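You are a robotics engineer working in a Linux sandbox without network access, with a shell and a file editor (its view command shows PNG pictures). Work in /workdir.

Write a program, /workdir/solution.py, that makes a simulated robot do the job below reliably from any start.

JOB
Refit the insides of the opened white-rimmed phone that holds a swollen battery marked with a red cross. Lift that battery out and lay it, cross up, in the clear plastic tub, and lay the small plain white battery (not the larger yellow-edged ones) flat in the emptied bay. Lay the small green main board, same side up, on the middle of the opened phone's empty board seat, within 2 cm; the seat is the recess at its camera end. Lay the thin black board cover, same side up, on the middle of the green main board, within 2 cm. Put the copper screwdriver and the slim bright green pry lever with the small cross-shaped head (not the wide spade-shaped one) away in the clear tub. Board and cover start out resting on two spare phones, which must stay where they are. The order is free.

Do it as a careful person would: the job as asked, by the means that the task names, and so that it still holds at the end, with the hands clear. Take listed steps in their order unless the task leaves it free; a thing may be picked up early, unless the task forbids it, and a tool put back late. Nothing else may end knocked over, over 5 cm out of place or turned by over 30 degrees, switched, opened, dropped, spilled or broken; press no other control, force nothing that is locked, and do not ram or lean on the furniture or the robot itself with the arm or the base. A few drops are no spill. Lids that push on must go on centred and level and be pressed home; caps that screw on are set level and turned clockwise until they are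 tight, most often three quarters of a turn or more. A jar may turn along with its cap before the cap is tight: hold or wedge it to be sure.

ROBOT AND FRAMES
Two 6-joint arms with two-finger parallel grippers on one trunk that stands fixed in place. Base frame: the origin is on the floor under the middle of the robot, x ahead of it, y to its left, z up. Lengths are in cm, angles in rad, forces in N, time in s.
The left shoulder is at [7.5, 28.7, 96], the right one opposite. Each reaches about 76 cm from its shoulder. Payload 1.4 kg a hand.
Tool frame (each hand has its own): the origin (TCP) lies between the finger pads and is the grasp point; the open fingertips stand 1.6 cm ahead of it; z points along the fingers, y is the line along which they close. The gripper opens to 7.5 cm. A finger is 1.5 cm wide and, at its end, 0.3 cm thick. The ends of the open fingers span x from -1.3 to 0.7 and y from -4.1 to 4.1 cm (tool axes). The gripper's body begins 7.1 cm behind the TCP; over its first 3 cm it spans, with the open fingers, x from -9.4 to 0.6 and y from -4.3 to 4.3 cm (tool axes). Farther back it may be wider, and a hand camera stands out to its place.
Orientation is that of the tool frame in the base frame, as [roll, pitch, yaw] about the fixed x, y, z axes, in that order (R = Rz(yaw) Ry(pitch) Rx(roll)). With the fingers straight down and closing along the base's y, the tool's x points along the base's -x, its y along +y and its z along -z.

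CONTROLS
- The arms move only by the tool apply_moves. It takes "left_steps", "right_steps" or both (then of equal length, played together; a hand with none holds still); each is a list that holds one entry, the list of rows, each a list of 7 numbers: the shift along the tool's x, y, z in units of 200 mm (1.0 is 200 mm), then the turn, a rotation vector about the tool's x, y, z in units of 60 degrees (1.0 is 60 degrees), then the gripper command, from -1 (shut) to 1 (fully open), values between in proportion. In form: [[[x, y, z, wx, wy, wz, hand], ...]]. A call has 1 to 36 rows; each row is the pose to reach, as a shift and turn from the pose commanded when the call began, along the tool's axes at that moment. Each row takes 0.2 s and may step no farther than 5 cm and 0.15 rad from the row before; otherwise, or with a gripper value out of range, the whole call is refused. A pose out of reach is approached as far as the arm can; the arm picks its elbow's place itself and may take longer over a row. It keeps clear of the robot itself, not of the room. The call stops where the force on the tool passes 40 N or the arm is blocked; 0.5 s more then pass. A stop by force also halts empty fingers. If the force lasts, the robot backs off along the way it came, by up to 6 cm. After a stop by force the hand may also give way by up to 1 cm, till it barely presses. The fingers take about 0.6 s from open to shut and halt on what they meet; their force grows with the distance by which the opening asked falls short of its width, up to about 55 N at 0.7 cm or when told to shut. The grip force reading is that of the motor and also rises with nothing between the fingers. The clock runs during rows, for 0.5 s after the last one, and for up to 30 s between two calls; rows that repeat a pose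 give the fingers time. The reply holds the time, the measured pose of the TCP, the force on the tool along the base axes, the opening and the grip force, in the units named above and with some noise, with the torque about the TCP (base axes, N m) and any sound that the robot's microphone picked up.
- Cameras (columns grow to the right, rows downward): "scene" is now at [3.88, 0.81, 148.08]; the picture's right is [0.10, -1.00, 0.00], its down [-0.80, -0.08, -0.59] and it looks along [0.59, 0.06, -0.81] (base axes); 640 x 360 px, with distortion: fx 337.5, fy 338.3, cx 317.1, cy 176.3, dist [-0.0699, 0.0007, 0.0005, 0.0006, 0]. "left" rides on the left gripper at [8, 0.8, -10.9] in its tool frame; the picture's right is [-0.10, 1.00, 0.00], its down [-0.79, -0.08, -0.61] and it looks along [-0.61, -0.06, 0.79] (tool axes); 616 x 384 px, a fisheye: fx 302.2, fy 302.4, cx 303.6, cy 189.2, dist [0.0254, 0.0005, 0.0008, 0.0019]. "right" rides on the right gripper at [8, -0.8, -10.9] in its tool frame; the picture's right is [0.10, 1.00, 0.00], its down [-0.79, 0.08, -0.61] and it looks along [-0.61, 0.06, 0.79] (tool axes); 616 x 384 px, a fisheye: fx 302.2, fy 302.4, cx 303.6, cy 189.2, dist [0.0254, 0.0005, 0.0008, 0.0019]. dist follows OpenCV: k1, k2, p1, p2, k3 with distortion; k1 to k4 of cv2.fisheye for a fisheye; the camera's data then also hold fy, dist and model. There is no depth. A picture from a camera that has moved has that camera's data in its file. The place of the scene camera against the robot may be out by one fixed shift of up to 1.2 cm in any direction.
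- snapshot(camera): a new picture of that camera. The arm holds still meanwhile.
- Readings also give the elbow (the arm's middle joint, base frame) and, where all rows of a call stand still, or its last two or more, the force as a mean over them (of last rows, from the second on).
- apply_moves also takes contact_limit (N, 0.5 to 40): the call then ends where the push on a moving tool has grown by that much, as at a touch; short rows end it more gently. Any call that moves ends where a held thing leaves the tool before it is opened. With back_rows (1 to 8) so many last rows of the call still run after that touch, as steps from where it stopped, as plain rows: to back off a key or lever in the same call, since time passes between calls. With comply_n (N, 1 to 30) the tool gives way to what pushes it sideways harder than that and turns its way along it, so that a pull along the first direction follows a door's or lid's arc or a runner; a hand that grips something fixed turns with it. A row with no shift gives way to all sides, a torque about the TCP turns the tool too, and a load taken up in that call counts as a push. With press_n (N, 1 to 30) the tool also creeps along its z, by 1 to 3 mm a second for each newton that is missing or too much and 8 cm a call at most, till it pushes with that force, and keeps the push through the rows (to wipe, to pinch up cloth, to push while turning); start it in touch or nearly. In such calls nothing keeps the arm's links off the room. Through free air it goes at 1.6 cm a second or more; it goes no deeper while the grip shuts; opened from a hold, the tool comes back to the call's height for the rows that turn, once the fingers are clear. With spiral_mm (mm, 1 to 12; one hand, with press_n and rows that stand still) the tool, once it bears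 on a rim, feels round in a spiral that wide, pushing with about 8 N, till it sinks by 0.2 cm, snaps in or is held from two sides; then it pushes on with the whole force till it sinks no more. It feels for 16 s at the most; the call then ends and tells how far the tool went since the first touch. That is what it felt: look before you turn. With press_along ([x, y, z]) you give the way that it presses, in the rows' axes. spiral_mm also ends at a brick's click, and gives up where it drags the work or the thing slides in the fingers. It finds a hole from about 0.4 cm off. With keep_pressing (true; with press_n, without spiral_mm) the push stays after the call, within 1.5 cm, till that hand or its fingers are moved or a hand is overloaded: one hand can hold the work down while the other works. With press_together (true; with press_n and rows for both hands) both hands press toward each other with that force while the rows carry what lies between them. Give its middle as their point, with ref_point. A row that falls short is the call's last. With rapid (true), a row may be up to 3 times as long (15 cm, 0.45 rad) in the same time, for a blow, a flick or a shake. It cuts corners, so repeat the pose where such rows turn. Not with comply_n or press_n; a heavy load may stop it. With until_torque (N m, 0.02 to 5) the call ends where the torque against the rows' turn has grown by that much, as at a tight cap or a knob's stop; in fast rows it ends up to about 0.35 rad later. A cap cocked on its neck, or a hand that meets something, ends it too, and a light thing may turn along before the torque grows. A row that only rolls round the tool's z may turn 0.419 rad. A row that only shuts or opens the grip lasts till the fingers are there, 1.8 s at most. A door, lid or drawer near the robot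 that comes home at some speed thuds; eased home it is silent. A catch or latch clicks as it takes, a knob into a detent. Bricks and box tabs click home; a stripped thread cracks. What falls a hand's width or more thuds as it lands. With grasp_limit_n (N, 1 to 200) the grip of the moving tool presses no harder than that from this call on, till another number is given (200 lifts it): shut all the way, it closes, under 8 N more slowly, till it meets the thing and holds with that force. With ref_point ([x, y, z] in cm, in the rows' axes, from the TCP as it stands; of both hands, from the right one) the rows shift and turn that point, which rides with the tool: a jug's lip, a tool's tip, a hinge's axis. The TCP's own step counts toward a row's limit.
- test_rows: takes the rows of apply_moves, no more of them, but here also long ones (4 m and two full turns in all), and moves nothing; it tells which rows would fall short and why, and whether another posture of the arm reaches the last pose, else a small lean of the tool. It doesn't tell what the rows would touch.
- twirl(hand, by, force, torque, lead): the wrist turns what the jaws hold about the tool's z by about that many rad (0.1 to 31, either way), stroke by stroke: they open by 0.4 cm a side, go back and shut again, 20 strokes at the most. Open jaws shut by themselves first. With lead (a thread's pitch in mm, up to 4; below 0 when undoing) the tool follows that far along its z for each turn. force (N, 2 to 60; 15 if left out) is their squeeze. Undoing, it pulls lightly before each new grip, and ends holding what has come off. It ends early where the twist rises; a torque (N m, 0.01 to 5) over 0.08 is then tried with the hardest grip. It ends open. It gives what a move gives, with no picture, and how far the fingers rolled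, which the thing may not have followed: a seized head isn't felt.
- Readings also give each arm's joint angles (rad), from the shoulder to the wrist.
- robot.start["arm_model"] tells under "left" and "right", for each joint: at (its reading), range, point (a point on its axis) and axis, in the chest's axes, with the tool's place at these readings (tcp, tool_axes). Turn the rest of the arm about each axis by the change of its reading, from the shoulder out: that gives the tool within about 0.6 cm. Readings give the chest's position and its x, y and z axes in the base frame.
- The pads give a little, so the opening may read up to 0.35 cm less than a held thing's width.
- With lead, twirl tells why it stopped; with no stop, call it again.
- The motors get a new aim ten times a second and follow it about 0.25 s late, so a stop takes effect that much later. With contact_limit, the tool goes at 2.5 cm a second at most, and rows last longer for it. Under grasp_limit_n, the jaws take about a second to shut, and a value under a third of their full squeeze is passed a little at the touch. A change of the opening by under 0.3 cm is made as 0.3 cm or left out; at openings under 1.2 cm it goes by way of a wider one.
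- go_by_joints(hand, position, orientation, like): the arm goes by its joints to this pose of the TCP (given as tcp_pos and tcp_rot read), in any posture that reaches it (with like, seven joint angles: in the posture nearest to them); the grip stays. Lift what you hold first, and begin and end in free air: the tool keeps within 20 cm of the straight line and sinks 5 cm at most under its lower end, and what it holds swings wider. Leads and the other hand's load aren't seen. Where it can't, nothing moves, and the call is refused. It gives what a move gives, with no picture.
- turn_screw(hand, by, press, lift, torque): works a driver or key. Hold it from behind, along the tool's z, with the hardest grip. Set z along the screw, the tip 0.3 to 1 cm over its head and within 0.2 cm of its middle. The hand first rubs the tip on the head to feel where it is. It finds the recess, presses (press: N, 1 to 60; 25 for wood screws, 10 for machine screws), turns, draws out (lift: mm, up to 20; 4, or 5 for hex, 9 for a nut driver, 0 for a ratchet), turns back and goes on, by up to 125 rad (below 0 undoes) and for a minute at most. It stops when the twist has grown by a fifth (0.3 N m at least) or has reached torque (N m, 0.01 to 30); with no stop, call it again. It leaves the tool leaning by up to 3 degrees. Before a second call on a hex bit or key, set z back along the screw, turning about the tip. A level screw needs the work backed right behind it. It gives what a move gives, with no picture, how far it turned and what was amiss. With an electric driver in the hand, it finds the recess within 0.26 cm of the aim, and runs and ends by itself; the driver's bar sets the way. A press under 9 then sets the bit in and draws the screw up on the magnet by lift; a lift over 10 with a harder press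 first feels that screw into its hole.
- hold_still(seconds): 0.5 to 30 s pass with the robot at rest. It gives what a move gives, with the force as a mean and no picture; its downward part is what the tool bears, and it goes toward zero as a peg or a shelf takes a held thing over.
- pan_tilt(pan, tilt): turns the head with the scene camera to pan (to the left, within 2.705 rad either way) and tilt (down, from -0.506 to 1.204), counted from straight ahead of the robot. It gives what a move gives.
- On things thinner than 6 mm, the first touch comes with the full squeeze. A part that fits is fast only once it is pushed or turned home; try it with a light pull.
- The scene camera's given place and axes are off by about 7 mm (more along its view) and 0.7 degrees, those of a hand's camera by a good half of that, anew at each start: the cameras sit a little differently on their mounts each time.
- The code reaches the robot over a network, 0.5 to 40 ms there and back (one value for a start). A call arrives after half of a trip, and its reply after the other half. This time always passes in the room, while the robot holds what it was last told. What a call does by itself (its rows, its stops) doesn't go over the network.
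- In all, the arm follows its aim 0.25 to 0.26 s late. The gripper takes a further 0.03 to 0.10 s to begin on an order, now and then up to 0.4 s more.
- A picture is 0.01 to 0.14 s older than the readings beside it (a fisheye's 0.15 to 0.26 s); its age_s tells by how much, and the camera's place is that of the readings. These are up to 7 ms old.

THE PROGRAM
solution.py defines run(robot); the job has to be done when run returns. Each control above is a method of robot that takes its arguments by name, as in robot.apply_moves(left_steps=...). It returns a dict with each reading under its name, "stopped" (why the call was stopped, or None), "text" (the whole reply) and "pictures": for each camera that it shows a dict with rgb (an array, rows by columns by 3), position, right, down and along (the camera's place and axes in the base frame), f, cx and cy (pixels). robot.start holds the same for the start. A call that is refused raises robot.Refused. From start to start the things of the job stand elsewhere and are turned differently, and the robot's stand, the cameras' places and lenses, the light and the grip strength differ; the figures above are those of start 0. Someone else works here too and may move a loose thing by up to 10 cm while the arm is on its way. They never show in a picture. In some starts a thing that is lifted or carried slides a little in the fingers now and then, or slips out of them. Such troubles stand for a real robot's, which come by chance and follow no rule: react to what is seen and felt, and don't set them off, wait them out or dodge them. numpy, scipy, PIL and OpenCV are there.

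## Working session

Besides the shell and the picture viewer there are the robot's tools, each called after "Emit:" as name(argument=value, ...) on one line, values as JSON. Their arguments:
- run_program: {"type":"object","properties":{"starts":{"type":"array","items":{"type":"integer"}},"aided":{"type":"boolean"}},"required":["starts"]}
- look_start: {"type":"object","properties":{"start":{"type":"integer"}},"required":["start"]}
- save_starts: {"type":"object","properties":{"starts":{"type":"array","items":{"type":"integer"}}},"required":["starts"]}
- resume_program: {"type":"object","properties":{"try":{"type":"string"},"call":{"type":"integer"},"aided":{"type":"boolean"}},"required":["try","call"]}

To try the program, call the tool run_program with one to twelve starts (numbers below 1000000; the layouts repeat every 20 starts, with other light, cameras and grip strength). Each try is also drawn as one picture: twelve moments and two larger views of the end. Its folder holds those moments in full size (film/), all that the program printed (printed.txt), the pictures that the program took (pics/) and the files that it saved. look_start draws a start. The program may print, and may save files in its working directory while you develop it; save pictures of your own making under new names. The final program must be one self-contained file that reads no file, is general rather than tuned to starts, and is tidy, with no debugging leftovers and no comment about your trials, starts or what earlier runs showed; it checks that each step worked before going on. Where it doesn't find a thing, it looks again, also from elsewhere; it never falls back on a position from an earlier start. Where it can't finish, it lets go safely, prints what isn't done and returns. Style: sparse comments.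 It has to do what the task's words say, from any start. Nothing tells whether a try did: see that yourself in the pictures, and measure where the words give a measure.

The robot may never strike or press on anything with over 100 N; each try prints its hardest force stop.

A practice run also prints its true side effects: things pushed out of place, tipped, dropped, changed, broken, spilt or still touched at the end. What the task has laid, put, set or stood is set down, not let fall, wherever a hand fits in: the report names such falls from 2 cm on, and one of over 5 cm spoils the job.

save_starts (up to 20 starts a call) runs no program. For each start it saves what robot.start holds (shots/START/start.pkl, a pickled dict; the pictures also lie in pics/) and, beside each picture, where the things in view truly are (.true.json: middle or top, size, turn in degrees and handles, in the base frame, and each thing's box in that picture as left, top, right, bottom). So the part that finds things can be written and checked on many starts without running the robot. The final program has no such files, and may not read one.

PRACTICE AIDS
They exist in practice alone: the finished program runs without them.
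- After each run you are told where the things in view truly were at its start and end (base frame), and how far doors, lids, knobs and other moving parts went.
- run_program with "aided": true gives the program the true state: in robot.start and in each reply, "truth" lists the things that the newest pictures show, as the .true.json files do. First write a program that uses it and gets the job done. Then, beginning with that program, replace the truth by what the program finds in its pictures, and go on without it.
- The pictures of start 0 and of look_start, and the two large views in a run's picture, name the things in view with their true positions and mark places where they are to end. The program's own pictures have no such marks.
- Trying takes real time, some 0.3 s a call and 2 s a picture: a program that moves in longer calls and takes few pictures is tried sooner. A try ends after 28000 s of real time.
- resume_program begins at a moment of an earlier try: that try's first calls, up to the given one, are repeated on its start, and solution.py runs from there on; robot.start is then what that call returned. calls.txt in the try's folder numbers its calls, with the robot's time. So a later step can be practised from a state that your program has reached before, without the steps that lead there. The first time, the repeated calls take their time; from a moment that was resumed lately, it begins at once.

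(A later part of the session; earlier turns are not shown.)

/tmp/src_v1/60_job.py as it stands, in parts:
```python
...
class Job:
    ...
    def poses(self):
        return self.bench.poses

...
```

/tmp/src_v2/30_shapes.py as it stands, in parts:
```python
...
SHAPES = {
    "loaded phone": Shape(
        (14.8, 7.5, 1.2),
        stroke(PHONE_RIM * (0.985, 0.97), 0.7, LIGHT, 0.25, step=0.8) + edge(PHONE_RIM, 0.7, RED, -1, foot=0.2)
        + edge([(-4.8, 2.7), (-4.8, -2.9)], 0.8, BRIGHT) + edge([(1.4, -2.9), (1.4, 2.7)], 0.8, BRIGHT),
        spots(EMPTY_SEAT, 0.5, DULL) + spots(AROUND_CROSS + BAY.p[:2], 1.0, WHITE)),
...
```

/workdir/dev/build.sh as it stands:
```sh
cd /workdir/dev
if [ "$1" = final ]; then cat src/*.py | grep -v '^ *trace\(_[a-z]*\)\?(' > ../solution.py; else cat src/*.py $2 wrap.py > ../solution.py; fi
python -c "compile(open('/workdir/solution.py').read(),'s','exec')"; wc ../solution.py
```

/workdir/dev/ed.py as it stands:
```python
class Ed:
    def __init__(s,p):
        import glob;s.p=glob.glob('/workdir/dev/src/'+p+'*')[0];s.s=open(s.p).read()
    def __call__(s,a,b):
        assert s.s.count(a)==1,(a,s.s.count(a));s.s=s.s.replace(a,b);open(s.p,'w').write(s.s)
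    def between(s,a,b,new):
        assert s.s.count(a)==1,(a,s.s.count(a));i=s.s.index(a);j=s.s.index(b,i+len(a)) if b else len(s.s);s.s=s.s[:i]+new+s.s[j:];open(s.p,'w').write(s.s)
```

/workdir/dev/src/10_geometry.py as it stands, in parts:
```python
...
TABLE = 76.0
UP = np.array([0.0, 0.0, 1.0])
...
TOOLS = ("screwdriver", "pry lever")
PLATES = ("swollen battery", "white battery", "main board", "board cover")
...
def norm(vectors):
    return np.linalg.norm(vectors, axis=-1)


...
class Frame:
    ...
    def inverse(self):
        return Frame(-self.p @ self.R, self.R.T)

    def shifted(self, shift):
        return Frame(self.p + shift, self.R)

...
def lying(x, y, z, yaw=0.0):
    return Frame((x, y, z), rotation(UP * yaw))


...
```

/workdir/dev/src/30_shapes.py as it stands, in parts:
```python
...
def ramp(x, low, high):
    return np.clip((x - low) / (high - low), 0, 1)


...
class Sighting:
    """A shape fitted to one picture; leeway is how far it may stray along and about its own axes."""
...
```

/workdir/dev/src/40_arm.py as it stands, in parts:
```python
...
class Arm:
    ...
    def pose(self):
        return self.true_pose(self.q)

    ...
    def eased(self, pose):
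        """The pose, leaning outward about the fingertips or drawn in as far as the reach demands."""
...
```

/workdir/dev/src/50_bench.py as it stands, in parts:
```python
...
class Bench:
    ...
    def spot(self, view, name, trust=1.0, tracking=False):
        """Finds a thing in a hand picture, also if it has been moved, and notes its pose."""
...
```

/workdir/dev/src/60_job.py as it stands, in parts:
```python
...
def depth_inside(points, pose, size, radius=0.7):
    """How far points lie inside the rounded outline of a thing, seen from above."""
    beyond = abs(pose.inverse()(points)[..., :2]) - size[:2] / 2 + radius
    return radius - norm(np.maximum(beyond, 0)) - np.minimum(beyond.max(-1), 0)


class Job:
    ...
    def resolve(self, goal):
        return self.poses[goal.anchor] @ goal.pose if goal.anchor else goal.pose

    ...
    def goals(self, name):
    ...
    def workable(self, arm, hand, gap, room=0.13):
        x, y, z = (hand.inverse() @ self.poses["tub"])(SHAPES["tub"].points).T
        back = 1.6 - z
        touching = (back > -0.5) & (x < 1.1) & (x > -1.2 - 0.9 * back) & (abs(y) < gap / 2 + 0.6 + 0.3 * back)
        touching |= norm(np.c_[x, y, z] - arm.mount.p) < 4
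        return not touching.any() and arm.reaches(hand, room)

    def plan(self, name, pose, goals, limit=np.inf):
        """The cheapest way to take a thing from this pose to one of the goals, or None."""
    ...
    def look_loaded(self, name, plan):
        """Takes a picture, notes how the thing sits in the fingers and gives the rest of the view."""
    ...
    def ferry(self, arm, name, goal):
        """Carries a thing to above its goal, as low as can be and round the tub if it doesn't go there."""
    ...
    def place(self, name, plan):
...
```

View /tmp/a.png

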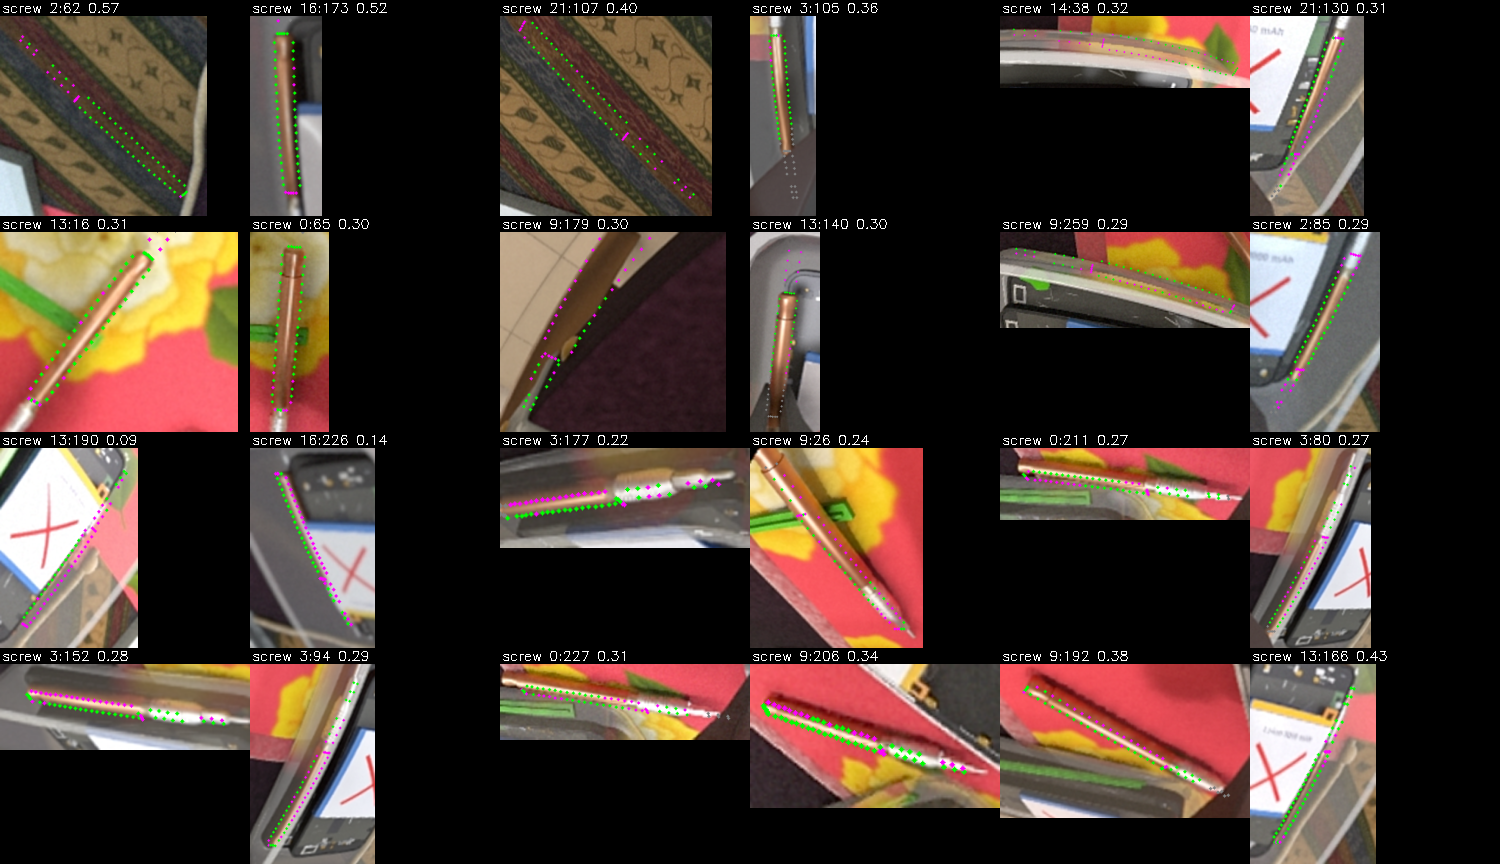

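```bash
cd /workdir/dev; cat > e1.py <<'E'
from ed import Ed
e=Ed('30')
e('ramp((top - low) / (top + 100), 0.32, 0.21) * ramp(top, 20, 45)','ramp((top - low) / (top + 100), 0.32, 0.21) * ramp(low, 25, 45)')
e=Ed('60')
e('''def depth_inside(points, pose, size, radius=0.7):
    """How far points lie inside the rounded outline of a thing, seen from above."""
    beyond = abs(pose.inverse()(points)[..., :2]) - size[:2] / 2 + radius
    return radius - norm(np.maximum(beyond, 0)) - np.minimum(beyond.max(-1), 0)


''','')
e('''        for _ in range(3):
            self.ferry(arm, name, goal)
            goal = aim(tracking=False)
''','''        for _ in range(4):
            self.ferry(arm, name, goal)
            aim(tracking=False)
            plan.goal = next((other for other in choices if self.workable(arm, hand_for(other), plan.width, 0.05)), plan.goal)
            goal = arm.eased(hand_for(plan.goal))
''')
e('''        def aim(tracking=True):
            view = self.look_loaded(name, plan)
            if anchor:
                bench.spot(view, anchor, 0.5 if tracking else 0.7, tracking)
            return arm.eased(self.resolve(plan.goal) @ arm.load.inverse())

        self.look_loaded(name, plan)
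        goal = self.resolve(plan.goal) @ arm.load.inverse()
''','''        def hand_for(goal):
            return self.resolve(goal) @ arm.load.inverse()

        def aim(tracking=True):
            view = self.look_loaded(name, plan)
            if anchor:
                bench.spot(view, anchor, 0.5 if tracking else 0.7, tracking)
            return arm.eased(hand_for(plan.goal))

        self.look_loaded(name, plan)
        goal = hand_for(plan.goal)
        choices = [plan.goal] + sorted(self.goals(name) if anchor else [], key=lambda other: other.cost)
''')
e('''        arm.load = arm.pose.inverse() @ pose.shifted(UP * felt * (abs(felt) < 0.35))''','''        arm.load = arm.pose.inverse() @ pose.shifted(UP * felt * (abs(felt) < 0.35 or name in TOOLS))''')
e=Ed('10')
e('''def tip_height(hand):''','''def depth_inside(points, pose, size, radius=0.7):
    """How far points lie inside the rounded outline of a thing, seen from above."""
    beyond = abs(pose.inverse()(points)[..., :2]) - size[:2] / 2 + radius
    return radius - norm(np.maximum(beyond, 0)) - np.minimum(beyond.max(-1), 0)


def tip_height(hand):''')
e=Ed('50')
e('''        leeway, sure = Sighting.LEVEL if name in PLATES + TOOLS else Sighting.FLAT, self.SURE[name]
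        self.poses[name] = lying(*self.poses[name].p[:2], max(self.poses[name].p[2], TABLE), self.poses[name].yaw)
''','''        leeway, sure, last = Sighting.LEVEL if name in PLATES else Sighting.FLAT, self.SURE[name], self.poses[name]
        # A picture tells little of the height of a slim tool.
        self.poses[name] = lying(*last.p[:2], self.ground(last.p) if name in TOOLS else max(last.p[2], TABLE), last.yaw)
''')
e('''(moved.seen > 0.75 or leeway == Sighting.FLAT)''','''(moved.seen > 0.75 or name not in PLATES + TOOLS)''')
e('''    def scene(self):''','''    def ground(self, place):
        """Roughly the height at which something would lie at this place."""
        stands = [(self.poses["tub"], "tub", 1.1), (self.poses["phone"], "phone", 0.7)]
        stands += [(spare, "spare phone", 1.0) for spare in self.spares]
        return TABLE + max(top if depth_inside(place, pose, SHAPES[name].size) > 0 else 0.1 for pose, name, top in stands)

    def scene(self):''')
e('''for height in (0, 1) if name in PLATES + TOOLS else (0,):''','''for height in (0, 1) if name in PLATES else (0,):''')
E
PYTHONPATH=. python3 e1.py; sh build.sh; cat src/20_view.py
```

```text
 1576  9225 75258 ../solution.py
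# ---------------------------------------------------------------- pictures

def blur(image, sigma):
    return cv2.GaussianBlur(image, (0, 0), sigma)


def sample(image, pixels, how=cv2.INTER_LINEAR):
    if pixels.ndim == 2:
        return sample(image, pixels[None], how)[0]
    return cv2.remap(image, pixels.astype(np.float32), None, how, borderMode=cv2.BORDER_REPLICATE)


class View:
    """A picture with its lens, the pose of its camera and the pixels that nothing hides."""

    def __init__(self, picture):
        self.rgb = np.asarray(picture["rgb"], np.float32)
        self.given = self.pose = Frame(picture["position"], squared([picture[k] for k in ("right", "down", "along")]))
        self.focal = np.array([picture["f"], picture.get("fy", picture["f"])])
        self.centre = np.array([picture["cx"], picture["cy"]])
        self.dist = np.asarray(picture.get("dist", np.zeros(5)), float)
        self.fisheye = picture.get("model") == "fisheye"
        rows, cols = self.rgb.shape[:2]
        self.clear = np.zeros((rows, cols), np.uint8)
        self.clear[3:-3, 3:-3] = 1
        if self.fisheye:
            v, u = np.mgrid[:rows, :cols]
            self.clear[np.hypot(u - cols / 2, v - rows / 2) > 0.545 * cols] = 0

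    def project(self, points, pose=None):
        pose = pose or self.pose
        x, y, z = np.moveaxis((points - pose.p) @ pose.R, -1, 0)
        z, k = np.maximum(z, 1e-3), self.dist
        if self.fisheye:
            r = np.hypot(x, y) + 1e-9
            t = np.arctan2(r, z)
            s = t * t
            gain = t * (1 + s * (k[0] + s * (k[1] + s * (k[2] + s * k[3])))) / r
            x, y = x * gain, y * gain
        else:
            x, y = x / z, y / z
            s = np.minimum(x * x + y * y, 3.0)
            gain = 1 + s * (k[0] + s * (k[1] + s * k[4]))
            x, y = (x * gain + 2 * k[2] * x * y + k[3] * (s + 2 * x * x),
                    y * gain + 2 * k[3] * x * y + k[2] * (s + 2 * y * y))
        return np.stack([x, y], -1) * self.focal + self.centre

    def shows(self, pixels):
        return sample(self.clear, pixels, cv2.INTER_NEAREST) > 0

    def outline(self, points, pose=None):
        pixels = np.clip(self.project(points, pose), -2000, 2000)
        return cv2.convexHull(np.round(pixels).astype(np.int32))

    def without(self, solids, margin, pose=None):
        """The same view with what lies behind these convex solids counted as hidden."""
        view = object.__new__(View)
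        view.__dict__.update(self.__dict__, clear=self.clear.copy())
        for points in solids:
            outline = self.outline(points, pose)
            cv2.fillConvexPoly(view.clear, outline, 0)
            cv2.polylines(view.clear, [outline], True, 0, 2 * margin + 1)
        return view


def plane_grid(low, high, cell, z):
    x, y = np.meshgrid(np.arange(low[0], high[0], cell), np.arange(low[1], high[1], cell), indexing="ij")
    return np.stack([x, y, np.full_like(x, z)], -1)


def ground_shift(points, camera, slope):
    """How a small camera motion moves what it sees on the table, measured along slope."""
    ray = points - camera.p
    pull = np.c_[slope, -(slope * ray[:, :2]).sum(1) / ray[:, 2]]
    return np.c_[pull, np.cross(ray, pull)]


class Cloth:
    """Finds the true pose of a hand camera by matching the table's pattern with the scene picture."""

    def __init__(self, view, middle):
        self.view, self.middle = view, middle
        self.low, self.high = middle[:2] + (-12.5, -50), middle[:2] + (21, 52)

    @staticmethod
    def colours(view, pose, grid, cell):
        pixels = view.project(grid, pose)
        spread = 0.35 * cell * view.focal[0] / (pose.p[2] - TABLE) / 1.6
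        return sample(blur(view.rgb, max(spread, 0.3)), pixels), view.shows(pixels)

    @staticmethod
    def pattern(rgb, mask, soft):
        """Band-passed hue, which shadows hardly change."""
        weight = mask.astype(np.float32)[..., None]

        def smooth(image, sigma):
            return blur(image * weight, sigma) / (blur(weight, sigma)[..., None] + 1e-4)

        r, g, b = cv2.split(smooth(rgb, soft))
        total = r + g + b + 40
        hue = cv2.merge([(r - g) / total, (g - b) / total, 30 / total])
        return hue - smooth(hue, 4.0)

    def window(self, pose, cell):
        reach = min(2.3 * (pose.p[2] - TABLE) + 6, 45)
        low, high = np.maximum(self.low, pose.p[:2] - reach), np.minimum(self.high, pose.p[:2] + reach)
        grid = plane_grid(low, np.maximum(high, low + 10), cell, TABLE)
        return grid, norm(grid[..., :2] - pose.p[:2]) < reach

    def rough_shift(self, view, pose, reach):
        cell = 0.4
        grid, near = self.window(pose, cell)
        patterns = []
        for source, camera in ((view, pose), (self.view, self.view.pose)):
            rgb, mask = self.colours(source, camera, grid, cell)
            patterns.append(np.tanh(self.pattern(rgb, mask & near, 1.2) * 10) * (mask & near)[..., None])
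        n = int(reach / cell)
        score = cv2.matchTemplate(np.pad(patterns[1], ((n, n), (n, n), (0, 0))), patterns[0], cv2.TM_CCORR)
        return pose.shifted(np.r_[(np.array(np.unravel_index(score.argmax(), score.shape)) - n) * cell, 0])

    def equations(self, view, pose, cell):
        """Normal equations in the steps of the hand and scene cameras, and how alike the two pictures are."""
        grid, near = self.window(pose, cell)
        seen, mask = self.colours(view, pose, grid, cell)
        known, known_mask = self.colours(self.view, self.view.pose, grid, cell)
        mask &= known_mask & near
        seen, known = self.pattern(seen, mask, np.hypot(1.1, 0.17 / cell)), self.pattern(known, mask, 1.1)
        inner = cv2.erode(mask.astype(np.uint8), np.ones((3, 3))) > 0
        power = [blur((a * b).sum(-1) * inner, 4.0) + 1e-6 for a, b in ((seen, seen), (known, known), (seen, known))]
        alike = power[2] / np.sqrt(power[0] * power[1])
        seen = seen * np.clip(np.sqrt(power[1] / power[0]), 0.6, 1.6)[..., None]
        slope = np.stack(np.gradient((seen + known) / (2 * cell), axis=(0, 1)), -1)
        i, j, c = np.nonzero(inner[..., None] & (norm(slope) * cell > 0.012))
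        if len(i) < 30:
            return np.zeros((12, 12)), np.zeros(12), 0.0
        error, slope, points = (seen - known)[i, j, c], slope[i, j, c], grid[i, j]
        noise = max(1.5 * np.median(abs(error)), 0.008)
        footprint = norm(points - pose.p) ** 2 / (pose.p[2] - TABLE) / view.focal[0]
        weight = np.clip(alike[i, j], 0.1, 1) ** 2 / (1 + (error / (2.5 * noise)) ** 2)
        weight /= 25 * noise ** 2 * (1 + (footprint / 0.3) ** 2)
        J = np.c_[ground_shift(points, pose, slope), -ground_shift(points, self.view.pose, slope)]
        return (J.T * weight) @ J, (J.T * weight) @ error, float(np.median(alike[i, j]))

    def locate(self, view, solids, guess, doubt):
        """Sets the view's pose and what is known of it, starting from a guess with covariance doubt."""
        prior = np.linalg.inv(doubt)
        view.pose, view.certainty, view.alike = guess, np.zeros((6, 6)), 0.0
        for reach in (0, 6.0):
            pose = self.rough_shift(view, guess, reach) if reach else guess
            for cell, rounds in ((0.6, 6), (0.33, 5), (0.18, 4)):
                bare = view.without(solids, 3, pose)
                for _ in range(rounds):
                    H, b, alike = self.equations(bare, pose, cell)
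                    step = np.linalg.solve(H[:6, :6] + prior, b[:6] + prior @ pose.step_to(guess))
                    pose = pose.nudged(step)
                    if norm(step[:3]) < 0.08 * cell:
                        break
            if alike > max(view.alike, 0.85):
                view.pose, view.certainty, view.alike = pose, H[:6, :6], alike
            if view.alike > 0.95:
                break
        view.doubt = np.linalg.inv(view.certainty + prior)

    def level(self, views, solids):
        """Corrects the tilt of the scene camera so that all pictures agree on a flat table."""
        middle = Frame(np.r_[(self.low + self.high) / 2, TABLE])
        for _ in range(3):
            scene = self.view.pose
            swing = np.array([np.r_[np.cross(axis, scene.p - middle.p), axis] for axis in np.eye(3)[:2]]).T
            A, parts = np.eye(2) / 0.01 ** 2, []
            rhs = A @ scene.step_to(self.view.given)[3:5]
            for view in views:
                H, b, _ = self.equations(view.without(solids, 3), view.pose, 0.18)
                own, link = np.linalg.inv(H[:6, :6] + np.diag([1, 1, 1, 400, 400, 400])), H[:6, 6:] @ swing
                A += swing.T @ H[6:, 6:] @ swing - link.T @ own @ link
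                rhs += swing.T @ b[6:] - link.T @ own @ b[:6]
                parts.append((own @ b[:6], own @ link))
            tilt = np.linalg.solve(A, rhs)
            self.view.pose = scene.nudged(swing @ tilt)
            for view, (free, tied) in zip(views, parts):
                view.pose = view.pose.nudged(free - tied @ tilt)

    def rescale(self, factor, centre):
        scene = self.view.pose
        self.view.pose = Frame(centre + factor * (scene.p - centre), scene.R)
```

Emit:
run_program(starts=[40,41,44,45,46,47,48,49,50,54], aided=true)

```text
start 40: the program ran to its end; ended at 349 s after 212 calls; force stops 0; side effects: none; picture: runs/014_start40/film.png
truly, at the start (base frame, cm): screwdriver middle [50.6, -10.0, 76.5], turned -92.0 degrees; parts tub middle [63.7, -17.9, 78.0], turned 90.0 degrees; pry lever middle [48.0, -14.0, 76.2], turned 0.0 degrees; swollen battery middle [54.3, -0.1, 76.8], turned -90.0 degrees; parts tub top [63.7, -17.9, 76.4], turned 90.0 degrees; spare battery middle [52.4, -31.5, 76.2], turned 4.0 degrees; battery bay top [54.1, -0.1, 76.4], turned -90.0 degrees; main board middle [65.7, 10.5, 77.1], turned -153.0 degrees; board cover seat top [60.4, 0.0, 76.5], turned -90.0 degrees; board cover middle [51.0, 14.0, 77.1], turned -90.0 degrees; speaker module middle [49.7, 0.0, 76.6], turned -90.0 degrees; phone middle [51.0, 14.0, 76.5], turned 0.0 degrees; opened phone middle [56.0, 0.0, 76.4], turned -90.0 degrees; small phone frame middle [63.1, -17.6, 77.4], turned -177.0 degrees; small phone frame middle [64.6, -17.7, 76.7], turned 178.0 degrees; small phone middle [65.0, 13.0, 76.5], turned 0.0 degrees
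truly, at the end (base frame, cm): screwdriver middle [59.3, -18.7, 76.7], turned -88.0 degrees; parts tub middle [63.6, -17.9, 78.0], turned 90.0 degrees; pry lever middle [59.3, -17.9, 77.4], turned 4.0 degrees; swollen battery middle [64.6, -17.8, 78.1], turned -90.0 degrees; parts tub top [63.6, -17.9, 76.4], turned 90.0 degrees; spare battery middle [54.6, 0.0, 76.6], turned -89.0 degrees; battery bay top [54.2, 0.0, 76.4], turned -89.0 degrees; main board middle [60.5, 0.2, 76.7], turned -90.0 degrees; board cover seat top [60.5, 0.2, 76.5], turned -89.0 degrees; board cover middle [60.6, 0.2, 76.9], turned -90.0 degrees
truly, parts that move: tweezer leg turns from 0 (shut) to 3 (open) degrees: -0 at the start, -0 to -0 on the way, -0 at the end; swivel cap turns from 0 (shut) to 360 (open) degrees: 0 at the start, -2.7 to 0 on the way, -0 at the end; power key slides from 0 (shut) to 1 (open) mm: -0 at the start, -0 to -0 on the way, -0 at the end
All six things are in place.

start 41: the program ran to its end; ended at 372 s after 232 calls; force stops 0; side effects: none; picture: runs/014_start41/film.png
truly, at the start (base frame, cm): screwdriver middle [35.6, -5.0, 76.5], turned -92.0 degrees; parts tub middle [47.3, -19.1, 78.0], turned -77.0 degrees; pry lever middle [33.0, -9.0, 76.2], turned 0.0 degrees; swollen battery middle [39.4, 4.9, 76.8], turned -90.0 degrees; parts tub top [47.3, -19.1, 76.4], turned -77.0 degrees; spare battery middle [32.3, -28.6, 76.2], turned 13.0 degrees; battery bay top [39.1, 4.9, 76.4], turned -90.0 degrees; main board middle [49.4, 15.1, 77.1], turned 63.0 degrees; board cover seat top [45.4, 5.0, 76.5], turned -90.0 degrees; board cover middle [36.0, 19.0, 77.1], turned -90.0 degrees; speaker module middle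 [34.7, 5.0, 76.6], turned -90.0 degrees; phone middle [36.0, 19.0, 76.5], turned 0.0 degrees; opened phone middle [41.0, 5.0, 76.4], turned -90.0 degrees; swivel cap middle [29.7, -5.0, 77.0], turned to 0.0 degrees (shut 0.0, open 360.0); small phone middle [50.0, 18.0, 76.5], turned 0.0 degrees; small phone frame middle [46.5, -19.5, 76.7], turned 11.0 degrees
truly, at the end (base frame, cm): screwdriver middle [51.5, -17.5, 76.8], turned -176.0 degrees; parts tub middle [47.3, -19.1, 78.0], turned -77.0 degrees; pry lever middle [43.1, -19.9, 77.4], turned -159.0 degrees; swollen battery middle [47.7, -18.7, 78.1], turned 12.0 degrees; parts tub top [47.3, -19.1, 76.4], turned -77.0 degrees; spare battery middle [39.3, 5.1, 76.6], turned -89.0 degrees; battery bay top [39.1, 5.0, 76.4], turned -90.0 degrees; board cover seat top [45.4, 5.2, 76.5], turned -90.0 degrees; board cover middle [45.4, 5.2, 76.7], turned -90.0 degrees; phone middle [36.0, 19.0, 76.5], turned 0.0 degrees; small phone frame middle [46.5, -19.5, 76.7], turned 11.0 degrees; screw dish middle [56.5, -37.5, 76.7], turned -90.0 degrees; small phone frame middle [48.0, -19.3, 77.4], turned 15.0 degrees; small phone middle [50.0, 18.0, 76.5], turned 0.0 degrees
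truly, parts that move: swivel cap turns from 0 (shut) to 360 (open) degrees: 0 at the start, -9.1 to 0 on the way, -9.1 at the end; wallet flap turns from 178 (shut) to 0 (open) degrees: 0 at the start, 0 to 0 on the way, 0 at the end; temperature dial turns from 0 (shut) to 120 (open) degrees: 0 at the start, 0 to 0 on the way, 0 at the end; warming plate switch turns from -12 (shut) to 12 (open) degrees: -12 at the start, -12 to -12 on the way, -12 at the end; tweezer leg turns from 0 (shut) to 3 (open) degrees: -0 at the start, -0 to -0 on the way, -0 at the end; power key slides from 0 (shut) to 1 (open) mm: -0 at the start, -0 to -0 on the way, -0 at the end
white battery: the white battery is not where it was
All six things are in place.

start 44: the program ran to its end; ended at 321 s after 201 calls; force stops 0; side effects: none; picture: runs/014_start44/film.png
truly, at the start (base frame, cm): screwdriver middle [40.6, -5.0, 76.5], turned -92.0 degrees; parts tub middle [53.0, -11.0, 78.0], turned -90.0 degrees; pry lever middle [38.0, -9.0, 76.2], turned 0.0 degrees; swollen battery middle [44.4, 4.9, 76.8], turned -90.0 degrees; parts tub top [53.0, -11.0, 76.4], turned -90.0 degrees; spare battery middle [44.9, -32.5, 76.2], turned -3.0 degrees; battery bay top [44.1, 4.9, 76.4], turned -90.0 degrees; main board middle [56.0, 16.0, 77.1], turned 100.0 degrees; board cover seat top [50.4, 5.0, 76.5], turned -90.0 degrees; board cover middle [41.0, 19.0, 77.1], turned -90.0 degrees; swivel cap middle [34.7, -5.0, 77.0], turned to 0.0 degrees (shut 0.0, open 360.0); speaker module middle [39.7, 5.0, 76.6], turned -90.0 degrees; phone middle [41.0, 19.0, 76.5], turned 0.0 degrees; opened phone middle [46.0, 5.0, 76.4], turned -90.0 degrees; small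 phone frame middle [52.1, -11.2, 76.7], turned -2.0 degrees; small phone frame middle [53.6, -11.3, 77.4], turned 3.0 degrees
truly, at the end (base frame, cm): screwdriver middle [49.1, -10.5, 77.4], turned 1.0 degrees; parts tub middle [53.0, -11.0, 78.0], turned -90.0 degrees; pry lever middle [57.4, -11.1, 77.0], turned -173.0 degrees; swollen battery middle [53.0, -10.7, 78.1], turned 0.0 degrees; parts tub top [53.0, -11.0, 76.4], turned -90.0 degrees; spare battery middle [44.6, 4.9, 76.6], turned -89.0 degrees; battery bay top [44.3, 5.0, 76.4], turned -90.0 degrees; main board middle [50.5, 5.0, 76.4], turned 90.0 degrees; board cover seat top [50.6, 5.1, 76.5], turned -90.0 degrees; board cover middle [50.8, 5.1, 76.7], turned -89.0 degrees; phone middle [41.0, 19.0, 76.5], turned 0.0 degrees
truly, parts that move: swivel cap turns from 0 (shut) to 360 (open) degrees: 0 at the start, 0 to 0 on the way, 0 at the end; wallet flap turns from 178 (shut) to 0 (open) degrees: 0 at the start, 0 to 0 on the way, 0 at the end; temperature dial turns from 0 (shut) to 120 (open) degrees: 0 at the start, 0 to 0 on the way, 0 at the end; warming plate switch turns from -12 (shut) to 12 (open) degrees: -12 at the start, -12 to -12 on the way, -12 at the end; tweezer leg turns from 0 (shut) to 3 (open) degrees: -0 at the start, -0 to -0 on the way, -0 at the end; power key slides from 0 (shut) to 1 (open) mm: -0 at the start, -0 to -0 on the way, -0 at the end
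All six things are in place.

start 45: the program ran to its end; ended at 368 s after 243 calls; force stops 0; side effects: none; picture: runs/014_start45/film.png
truly, at the start (base frame, cm): screwdriver middle [45.6, -10.0, 76.5], turned -92.0 degrees; parts tub middle [58.0, -16.0, 78.0], turned -90.0 degrees; pry lever middle [43.0, -14.0, 76.2], turned 0.0 degrees; swollen battery middle [49.3, -0.1, 76.8], turned -90.0 degrees; parts tub top [58.0, -16.0, 76.4], turned -90.0 degrees; spare battery middle [45.8, -25.2, 76.2], turned 155.0 degrees; battery bay top [49.1, -0.1, 76.4], turned -90.0 degrees; main board middle [60.8, 11.0, 77.1], turned 71.0 degrees; board cover seat top [55.4, 0.0, 76.5], turned -90.0 degrees; board cover middle [46.0, 14.0, 77.1], turned -90.0 degrees; swivel cap middle [39.7, -10.0, 77.0], turned to 0.0 degrees (shut 0.0, open 360.0); phone middle [46.0, 14.0, 76.5], turned 0.0 degrees; speaker module middle [44.7, 0.0, 76.6], turned -90.0 degrees; opened phone middle [51.0, 0.0, 76.4], turned -90.0 degrees; small phone frame middle [57.1, -16.2, 76.7], turned -2.0 degrees; small phone frame middle [58.6, -16.3, 77.4], turned 3.0 degrees
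truly, at the end (base frame, cm): screwdriver middle [53.8, -15.9, 77.4], turned 0.0 degrees; parts tub middle [58.1, -16.0, 78.0], turned -90.0 degrees; swollen battery middle [58.9, -16.0, 78.1], turned -91.0 degrees; parts tub top [58.1, -16.0, 76.4], turned -90.0 degrees; spare battery middle [49.6, 0.0, 76.6], turned -91.0 degrees; battery bay top [49.3, 0.0, 76.4], turned -90.0 degrees; main board middle [55.6, 0.0, 76.4], turned 89.0 degrees; board cover seat top [55.6, 0.1, 76.5], turned -90.0 degrees; board cover middle [55.5, 0.0, 76.7], turned -91.0 degrees; swivel cap middle [53.8, -21.9, 77.4], turned to 0.0 degrees (shut 0.0, open 360.0); phone middle [46.1, 14.0, 76.5], turned 0.0 degrees
truly, parts that move: swivel cap turns from 0 (shut) to 360 (open) degrees: 0 at the start, 0 to 0 on the way, 0 at the end; power key slides from 0 (shut) to 1 (open) mm: -0 at the start, -0 to -0 on the way, -0 at the end
All six things are in place.

start 46: the program ran to its end; ended at 526 s after 351 calls; force stops 0; side effects: none; picture: runs/014_start46/film.png
truly, at the start (base frame, cm): screwdriver middle [45.6, -10.0, 76.5], turned -92.0 degrees; parts tub middle [58.0, -16.0, 78.0], turned -90.0 degrees; pry lever middle [43.0, -14.0, 76.2], turned 0.0 degrees; swollen battery middle [49.3, -0.1, 76.8], turned -90.0 degrees; parts tub top [58.0, -16.0, 76.4], turned -90.0 degrees; spare battery middle [41.5, -28.7, 76.2], turned -135.0 degrees; battery bay top [49.1, -0.1, 76.4], turned -90.0 degrees; main board middle [61.1, 16.5, 77.1], turned 6.0 degrees; board cover seat top [55.4, 0.0, 76.5], turned -90.0 degrees; board cover middle [46.0, 14.0, 77.1], turned -90.0 degrees; speaker module middle [44.7, 0.0, 76.6], turned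 -90.0 degrees; phone middle [46.0, 14.0, 76.5], turned 0.0 degrees; opened phone middle [51.0, 0.0, 76.4], turned -90.0 degrees; small phone frame middle [57.1, -16.2, 76.7], turned -2.0 degrees; small phone frame middle [58.6, -16.3, 77.4], turned 3.0 degrees; small phone middle [60.0, 13.0, 76.5], turned 0.0 degrees
truly, at the end (base frame, cm): screwdriver middle [53.5, -16.5, 77.4], turned -179.0 degrees; parts tub middle [58.0, -16.0, 78.0], turned -89.0 degrees; swollen battery middle [58.6, -15.3, 78.1], turned -91.0 degrees; parts tub top [58.0, -16.0, 76.4], turned -89.0 degrees; spare battery middle [49.8, -1.0, 76.6], turned -85.0 degrees; battery bay top [49.5, -1.0, 76.4], turned -85.0 degrees; main board middle [55.3, -0.3, 76.7], turned -88.0 degrees; board cover seat top [55.7, -0.3, 76.5], turned -85.0 degrees; board cover middle [55.6, -0.3, 76.8], turned -86.0 degrees
truly, parts that move: swivel cap turns from 0 (shut) to 360 (open) degrees: 0 at the start, -0.3 to 0 on the way, -0.3 at the end; tweezer leg turns from 0 (shut) to 3 (open) degrees: -0 at the start, -0 to -0 on the way, -0 at the end; power key slides from 0 (shut) to 1 (open) mm: -0 at the start, -0 to -0 on the way, -0 at the end
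white battery: the fingers missed the white battery
All six things are in place.

start 47: the program ran to its end; ended at 288 s after 181 calls; force stops 0; side effects: none; picture: runs/014_start47/film.png
truly, at the start (base frame, cm): screwdriver middle [35.6, -5.0, 76.5], turned -92.0 degrees; parts tub middle [47.6, -21.2, 78.0], turned 90.0 degrees; pry lever middle [33.0, -9.0, 76.2], turned 0.0 degrees; swollen battery middle [39.4, 4.9, 76.8], turned -90.0 degrees; parts tub top [47.6, -21.2, 76.4], turned 90.0 degrees; spare battery middle [30.4, -24.3, 76.2], turned -18.0 degrees; battery bay top [39.1, 4.9, 76.4], turned -90.0 degrees; main board middle [50.9, 20.2, 77.1], turned 163.0 degrees; board cover seat top [45.4, 5.0, 76.5], turned -90.0 degrees; board cover middle [36.0, 19.0, 77.1], turned -90.0 degrees; speaker module middle [34.7, 5.0, 76.6], turned -90.0 degrees; phone middle [36.0, 19.0, 76.5], turned 0.0 degrees; swivel cap middle [29.7, -5.0, 77.0], turned to 0.0 degrees (shut 0.0, open 360.0); opened phone middle [41.0, 5.0, 76.4], turned -90.0 degrees; small phone frame middle [47.0, -20.9, 77.4], turned -177.0 degrees; small phone frame middle [48.5, -21.0, 76.7], turned 178.0 degrees
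truly, at the end (base frame, cm): screwdriver middle [51.6, -20.7, 77.4], turned -1.0 degrees; parts tub middle [47.6, -21.2, 78.0], turned 90.0 degrees; pry lever middle [43.2, -21.1, 77.4], turned -178.0 degrees; swollen battery middle [47.5, -20.8, 78.1], turned -2.0 degrees; parts tub top [47.6, -21.2, 76.4], turned 90.0 degrees; spare battery middle [39.3, 5.1, 76.6], turned -90.0 degrees; battery bay top [39.1, 5.1, 76.4], turned -90.0 degrees; board cover seat top [45.4, 5.2, 76.5], turned -90.0 degrees; board cover middle [45.5, 5.3, 76.7], turned -90.0 degrees; phone middle [36.0, 19.0, 76.5], turned 0.0 degrees; small phone frame middle [47.0, -20.9, 77.4], turned -177.0 degrees; swivel cap middle [51.5, -26.6, 77.4], turned to -0.0 degrees (shut 0.0, open 360.0); small phone frame middle [48.5, -21.0, 76.7], turned 178.0 degrees; screw dish middle [56.5, -37.5, 76.7], turned -90.0 degrees
truly, parts that move: swivel cap turns from 0 (shut) to 360 (open) degrees: 0 at the start, 0 to 0 on the way, -0 at the end; wallet flap turns from 178 (shut) to 0 (open) degrees: 0 at the start, 0 to 0 on the way, 0 at the end; temperature dial turns from 0 (shut) to 120 (open) degrees: 0 at the start, 0 to 0 on the way, 0 at the end; tweezer leg turns from 0 (shut) to 3 (open) degrees: -0 at the start, -0 to -0 on the way, -0 at the end; power key slides from 0 (shut) to 1 (open) mm: -0 at the start, -0 to -0 on the way, -0 at the end
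All six things are in place.

start 48: the program ran to its end; ended at 339 s after 210 calls; force stops 0; side effects: none; picture: runs/014_start48/film.png
truly, at the start (base frame, cm): screwdriver middle [40.6, -10.0, 76.5], turned -92.0 degrees; parts tub middle [53.0, -16.0, 78.0], turned -90.0 degrees; pry lever middle [38.0, -14.0, 76.2], turned 0.0 degrees; swollen battery middle [44.3, -0.1, 76.8], turned -90.0 degrees; parts tub top [53.0, -16.0, 76.4], turned -90.0 degrees; spare battery middle [41.1, -26.8, 76.2], turned 68.0 degrees; battery bay top [44.1, -0.1, 76.4], turned -90.0 degrees; main board middle [54.4, 9.8, 77.1], turned 137.0 degrees; board cover seat top [50.4, 0.0, 76.5], turned -90.0 degrees; board cover middle [41.0, 14.0, 77.1], turned -90.0 degrees; speaker module middle [39.7, 0.0, 76.6], turned -90.0 degrees; phone middle [41.0, 14.0, 76.5], turned 0.0 degrees; swivel cap middle [34.7, -10.0, 77.0], turned to 0.0 degrees (shut 0.0, open 360.0); opened phone middle [46.0, 0.0, 76.4], turned -90.0 degrees; small phone frame middle [52.1, -16.2, 76.7], turned -2.0 degrees; small phone frame middle [53.6, -16.3, 77.4], turned 3.0 degrees
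truly, at the end (base frame, cm): parts tub middle [53.0, -16.0, 78.0], turned -90.0 degrees; pry lever middle [49.0, -15.9, 77.4], turned -155.0 degrees; swollen battery middle [53.4, -15.7, 78.1], turned 0.0 degrees; parts tub top [53.0, -16.0, 76.4], turned -90.0 degrees; spare battery middle [44.4, 0.0, 76.6], turned -90.0 degrees; battery bay top [44.1, 0.0, 76.4], turned -90.0 degrees; board cover seat top [50.4, 0.1, 76.5], turned -90.0 degrees; board cover middle [50.3, 0.1, 76.7], turned -90.0 degrees; phone middle [41.0, 14.0, 76.5], turned 0.0 degrees
truly, parts that move: swivel cap turns from 0 (shut) to 360 (open) degrees: 0 at the start, -5.2 to 0 on the way, -5.2 at the end; wallet flap turns from 178 (shut) to 0 (open) degrees: 0 at the start, 0 to 0 on the way, 0 at the end; power key slides from 0 (shut) to 1 (open) mm: -0 at the start, -0 to -0 on the way, -0 at the end
All six things are in place.

start 49: the program ran to its end; ended at 468 s after 320 calls; force stops 0; side effects: none; picture: runs/014_start49/film.png
truly, at the start (base frame, cm): screwdriver middle [40.6, 0.0, 76.5], turned -92.0 degrees; parts tub middle [53.0, -6.0, 78.0], turned -90.0 degrees; pry lever middle [38.0, -4.0, 76.2], turned 0.0 degrees; swollen battery middle [44.4, 9.9, 76.8], turned -90.0 degrees; parts tub top [53.0, -6.0, 76.4], turned -90.0 degrees; spare battery middle [39.5, -18.9, 76.2], turned -129.0 degrees; battery bay top [44.1, 9.9, 76.4], turned -90.0 degrees; main board middle [55.1, 25.3, 77.1], turned 146.0 degrees; board cover seat top [50.4, 10.0, 76.5], turned -90.0 degrees; board cover middle [41.0, 24.0, 77.1], turned -90.0 degrees; swivel cap middle [34.7, 0.0, 77.0], turned to 0.0 degrees (shut 0.0, open 360.0); speaker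 module middle [39.7, 10.0, 76.6], turned -90.0 degrees; phone middle [41.0, 24.0, 76.5], turned 0.0 degrees; opened phone middle [46.0, 10.0, 76.4], turned -90.0 degrees; small phone frame middle [52.1, -6.2, 76.7], turned -2.0 degrees; small phone frame middle [53.6, -6.3, 77.4], turned 3.0 degrees
truly, at the end (base frame, cm): screwdriver middle [48.5, -5.6, 77.4], turned 1.0 degrees; parts tub middle [53.0, -6.0, 78.0], turned -90.0 degrees; swollen battery middle [53.5, -5.3, 78.1], turned -88.0 degrees; parts tub top [53.0, -6.0, 76.4], turned -90.0 degrees; spare battery middle [44.8, 10.3, 76.6], turned -90.0 degrees; battery bay top [44.3, 10.0, 76.4], turned -90.0 degrees; board cover seat top [50.6, 10.1, 76.5], turned -90.0 degrees; board cover middle [50.7, 10.2, 76.8], turned -90.0 degrees; phone middle [41.0, 24.0, 76.5], turned 0.0 degrees; speaker module middle [39.9, 10.1, 76.6], turned -90.0 degrees; small phone middle [55.1, 23.1, 76.5], turned 0.0 degrees
truly, parts that move: swivel cap turns from 0 (shut) to 360 (open) degrees: 0 at the start, 0 to 0 on the way, 0 at the end; power key slides from 0 (shut) to 1 (open) mm: -0 at the start, -0 to -0 on the way, -0 at the end
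white battery: the left arm stopped short: stopped in row 4 (left hand): the held thing left the tool; the commanded pose is now the measured one
All six things are in place.

start 50: the program ran to its end; ended at 330 s after 202 calls; force stops 0; side effects: none; picture: runs/014_start50/film.png
truly, at the start (base frame, cm): screwdriver middle [40.6, -10.0, 76.5], turned -92.0 degrees; parts tub middle [51.6, -25.6, 78.0], turned 104.0 degrees; pry lever middle [38.0, -14.0, 76.2], turned 0.0 degrees; swollen battery middle [44.3, -0.1, 76.8], turned -90.0 degrees; parts tub top [51.6, -25.6, 76.4], turned 104.0 degrees; spare battery middle [36.8, -28.7, 76.2], turned 173.0 degrees; battery bay top [44.1, -0.1, 76.4], turned -90.0 degrees; main board middle [55.1, 13.5, 77.1], turned -142.0 degrees; board cover seat top [50.4, 0.0, 76.5], turned -90.0 degrees; board cover middle [41.0, 14.0, 77.1], turned -90.0 degrees; swivel cap middle [34.7, -10.0, 77.0], turned to 0.0 degrees (shut 0.0, open 360.0); speaker module middle [39.7, 0.0, 76.6], turned -90.0 degrees; phone middle [41.0, 14.0, 76.5], turned 0.0 degrees; small phone frame middle [50.9, -25.5, 77.4], turned -163.0 degrees; small phone frame middle [52.4, -25.2, 76.7], turned -168.0 degrees; opened phone middle [46.0, 0.0, 76.4], turned -90.0 degrees
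truly, at the end (base frame, cm): screwdriver middle [55.9, -24.0, 77.0], turned -179.0 degrees; parts tub middle [51.6, -25.6, 78.0], turned 104.0 degrees; pry lever middle [47.4, -27.0, 77.1], turned -177.0 degrees; swollen battery middle [51.6, -25.3, 78.1], turned 14.0 degrees; parts tub top [51.6, -25.6, 76.4], turned 104.0 degrees; spare battery middle [44.2, 0.0, 76.6], turned -89.0 degrees; battery bay top [44.1, 0.0, 76.4], turned -89.0 degrees; board cover seat top [50.4, 0.2, 76.5], turned -89.0 degrees; board cover middle [50.3, 0.1, 76.7], turned -89.0 degrees; small phone frame middle [51.0, -25.5, 77.4], turned -163.0 degrees; phone middle [41.0, 14.0, 76.5], turned 0.0 degrees; small phone frame middle [52.4, -25.2, 76.7], turned -168.0 degrees
truly, parts that move: swivel cap turns from 0 (shut) to 360 (open) degrees: 0 at the start, 0 to 3.3 on the way, 3.3 at the end; wallet flap turns from 178 (shut) to 0 (open) degrees: 0 at the start, 0 to 0 on the way, 0 at the end; tweezer leg turns from 0 (shut) to 3 (open) degrees: -0 at the start, -0 to -0 on the way, -0 at the end; power key slides from 0 (shut) to 1 (open) mm: -0 at the start, -0 to -0 on the way, -0 at the end
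white battery: the right arm stopped short: None
All six things are in place.

start 54: the program ran to its end; ended at 338 s after 199 calls; force stops 0; side effects: none; picture: runs/014_start54/film.png
truly, at the start (base frame, cm): screwdriver middle [45.6, -20.0, 76.5], turned -92.0 degrees; parts tub middle [58.0, -26.0, 78.0], turned -90.0 degrees; pry lever middle [43.0, -24.0, 76.2], turned 0.0 degrees; swollen battery middle [49.3, -10.1, 76.8], turned -90.0 degrees; parts tub top [58.0, -26.0, 76.4], turned -90.0 degrees; spare battery middle [49.8, -41.6, 76.2], turned -168.0 degrees; battery bay top [49.1, -10.1, 76.4], turned -90.0 degrees; main board middle [60.0, -0.4, 77.1], turned 63.0 degrees; board cover seat top [55.4, -10.0, 76.5], turned -90.0 degrees; board cover middle [46.0, 4.0, 77.1], turned -90.0 degrees; swivel cap middle [39.7, -20.0, 77.0], turned to 0.0 degrees (shut 0.0, open 360.0); phone middle [46.0, 4.0, 76.5], turned 0.0 degrees; speaker module middle [44.7, -10.0, 76.6], turned -90.0 degrees; small phone frame middle [57.1, -26.2, 76.7], turned -2.0 degrees; small phone frame middle [58.6, -26.3, 77.4], turned 3.0 degrees; opened phone middle [51.0, -10.0, 76.4], turned -90.0 degrees
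truly, at the end (base frame, cm): screwdriver middle [54.2, -25.7, 77.4], turned 180.0 degrees; parts tub middle [58.0, -26.0, 78.0], turned -90.0 degrees; pry lever middle [62.3, -26.1, 77.0], turned -175.0 degrees; swollen battery middle [58.7, -26.1, 78.1], turned -90.0 degrees; parts tub top [58.0, -26.0, 76.4], turned -90.0 degrees; spare battery middle [49.5, -10.0, 76.6], turned -89.0 degrees; battery bay top [49.2, -10.0, 76.4], turned -90.0 degrees; main board middle [55.5, -9.9, 76.7], turned 0.0 degrees; board cover seat top [55.5, -9.9, 76.5], turned -90.0 degrees; board cover middle [55.5, -9.9, 76.8], turned -89.0 degrees; swivel cap middle [54.3, -31.6, 77.4], turned to -0.1 degrees (shut 0.0, open 360.0)
truly, parts that move: swivel cap turns from 0 (shut) to 360 (open) degrees: 0 at the start, -0.2 to 0 on the way, -0.1 at the end
All six things are in place.
```

```bash
cd /workdir/dev; cat > t2.py <<'E'
import sys,pickle,numpy as np,glob
for d in sorted(glob.glob('/workdir/runs/01[1-9]_*'))+sorted(glob.glob('/workdir/runs/00[7-9]_*')+glob.glob('/workdir/runs/010*')):
    try:L=pickle.load(open(d+'/log.pkl','rb'))
    except Exception: continue
    last=None
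    for i,(n,kw,r) in enumerate(L):
        t=r.get('truth') or []
        T={x['name']:x for x in (t if isinstance(t,list) else t['things']) if 'centre' in x}
        if 'main board' in T and 'opened phone' in T and 'yaw' in T['main board'] and 'yaw' in T['opened phone']:
            b,p=T['main board'],T['opened phone']
            if b['centre'][2]<76.85 and ('board cover' not in T or np.linalg.norm(np.array(T['board cover']['centre'])-b['centre'])>1):
                a=np.radians(p['yaw']+90);R=np.array([[np.cos(a),np.sin(a)],[-np.sin(a),np.cos(a)]])
                last=(i,(R@(np.array(b['centre'])-p['centre'])[:2]).round(2),b['yaw']-p['yaw']-90,b['foot_top_z'],b['size'])
    print(d[14:],last)
E
python3 t2.py | grep -v None
```

```text
012_start12 (202, array([4.3, 0.1]), 90.0, [76.3, 76.5], [5.4, 5.0, 0.2])
012_start14 (252, array([ 4.43, -0.12]), 90.0, [76.3, 76.5], [5.4, 5.0, 0.2])
012_start2 (224, array([ 4.6 , -0.06]), 91.0, [76.3, 76.5], [5.4, 5.0, 0.2])
012_start3 (202, array([ 4.5 , -0.08]), -181.0, [76.3, 76.5], [5.4, 5.0, 0.2])
012_start5 (209, array([ 4.4, -0.1]), 90.0, [76.3, 76.5], [5.4, 5.0, 0.2])
013_start0 (312, array([4.2 , 0.13]), -91.0, [76.3, 76.5], [5.4, 5.0, 0.2])
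013_start13 (281, array([ 4.5, -0.1]), -90.0, [76.3, 76.5], [5.4, 5.0, 0.2])
013_start14 (230, array([4.2, 0.1]), 88.0, [76.3, 77.0], [5.4, 5.0, 0.2])
013_start16 (270, array([4.5, 0. ]), 89.0, [76.3, 76.5], [5.4, 5.0, 0.2])
013_start2 (184, array([4.5, 0. ]), 90.0, [76.3, 76.5], [5.4, 5.0, 0.2])
013_start21 (208, array([4.4, 0.1]), 90.0, [76.3, 76.5], [5.4, 5.0, 0.2])
013_start3 (206, array([4.4, 0.1]), 180.0, [76.3, 77.0], [5.4, 5.0, 0.2])
013_start9 (248, array([ 4.3, -0.1]), 90.0, [76.3, 76.5], [5.4, 5.0, 0.2])
014_start40 (197, array([4.3 , 0.02]), -91.0, [76.3, 77.0], [5.4, 5.0, 0.2])
014_start41 (216, array([ 4.5, -0.1]), 90.0, [76.3, 76.5], [5.4, 5.0, 0.2])
014_start44 (186, array([ 4.3, -0.1]), 90.0, [76.3, 76.5], [5.4, 5.0, 0.2])
014_start45 (228, array([ 4.4, -0.1]), 89.0, [76.3, 76.5], [5.4, 5.0, 0.2])
014_start46 (329, array([4.12, 0.04]), -90.0, [76.3, 77.0], [5.4, 5.0, 0.2])
014_start47 (164, array([4.4, 0.1]), 90.0, [76.3, 76.5], [5.4, 5.0, 0.2])
014_start48 (195, array([ 4.5, -0.1]), 90.0, [76.3, 76.5], [5.4, 5.0, 0.2])
014_start49 (303, array([4.4, 0.1]), 90.0, [76.3, 77.0], [5.4, 5.0, 0.2])
014_start50 (186, array([ 4.4 , -0.08]), 90.0, [76.3, 76.5], [5.4, 5.0, 0.2])
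014_start54 (185, array([4.4, 0. ]), 0.0, [76.3, 77.0], [5.4, 5.0, 0.2])
008_start21 (219, array([ 4.6, -0.1]), 90.0, [76.3, 76.5], [5.4, 5.0, 0.2])
```

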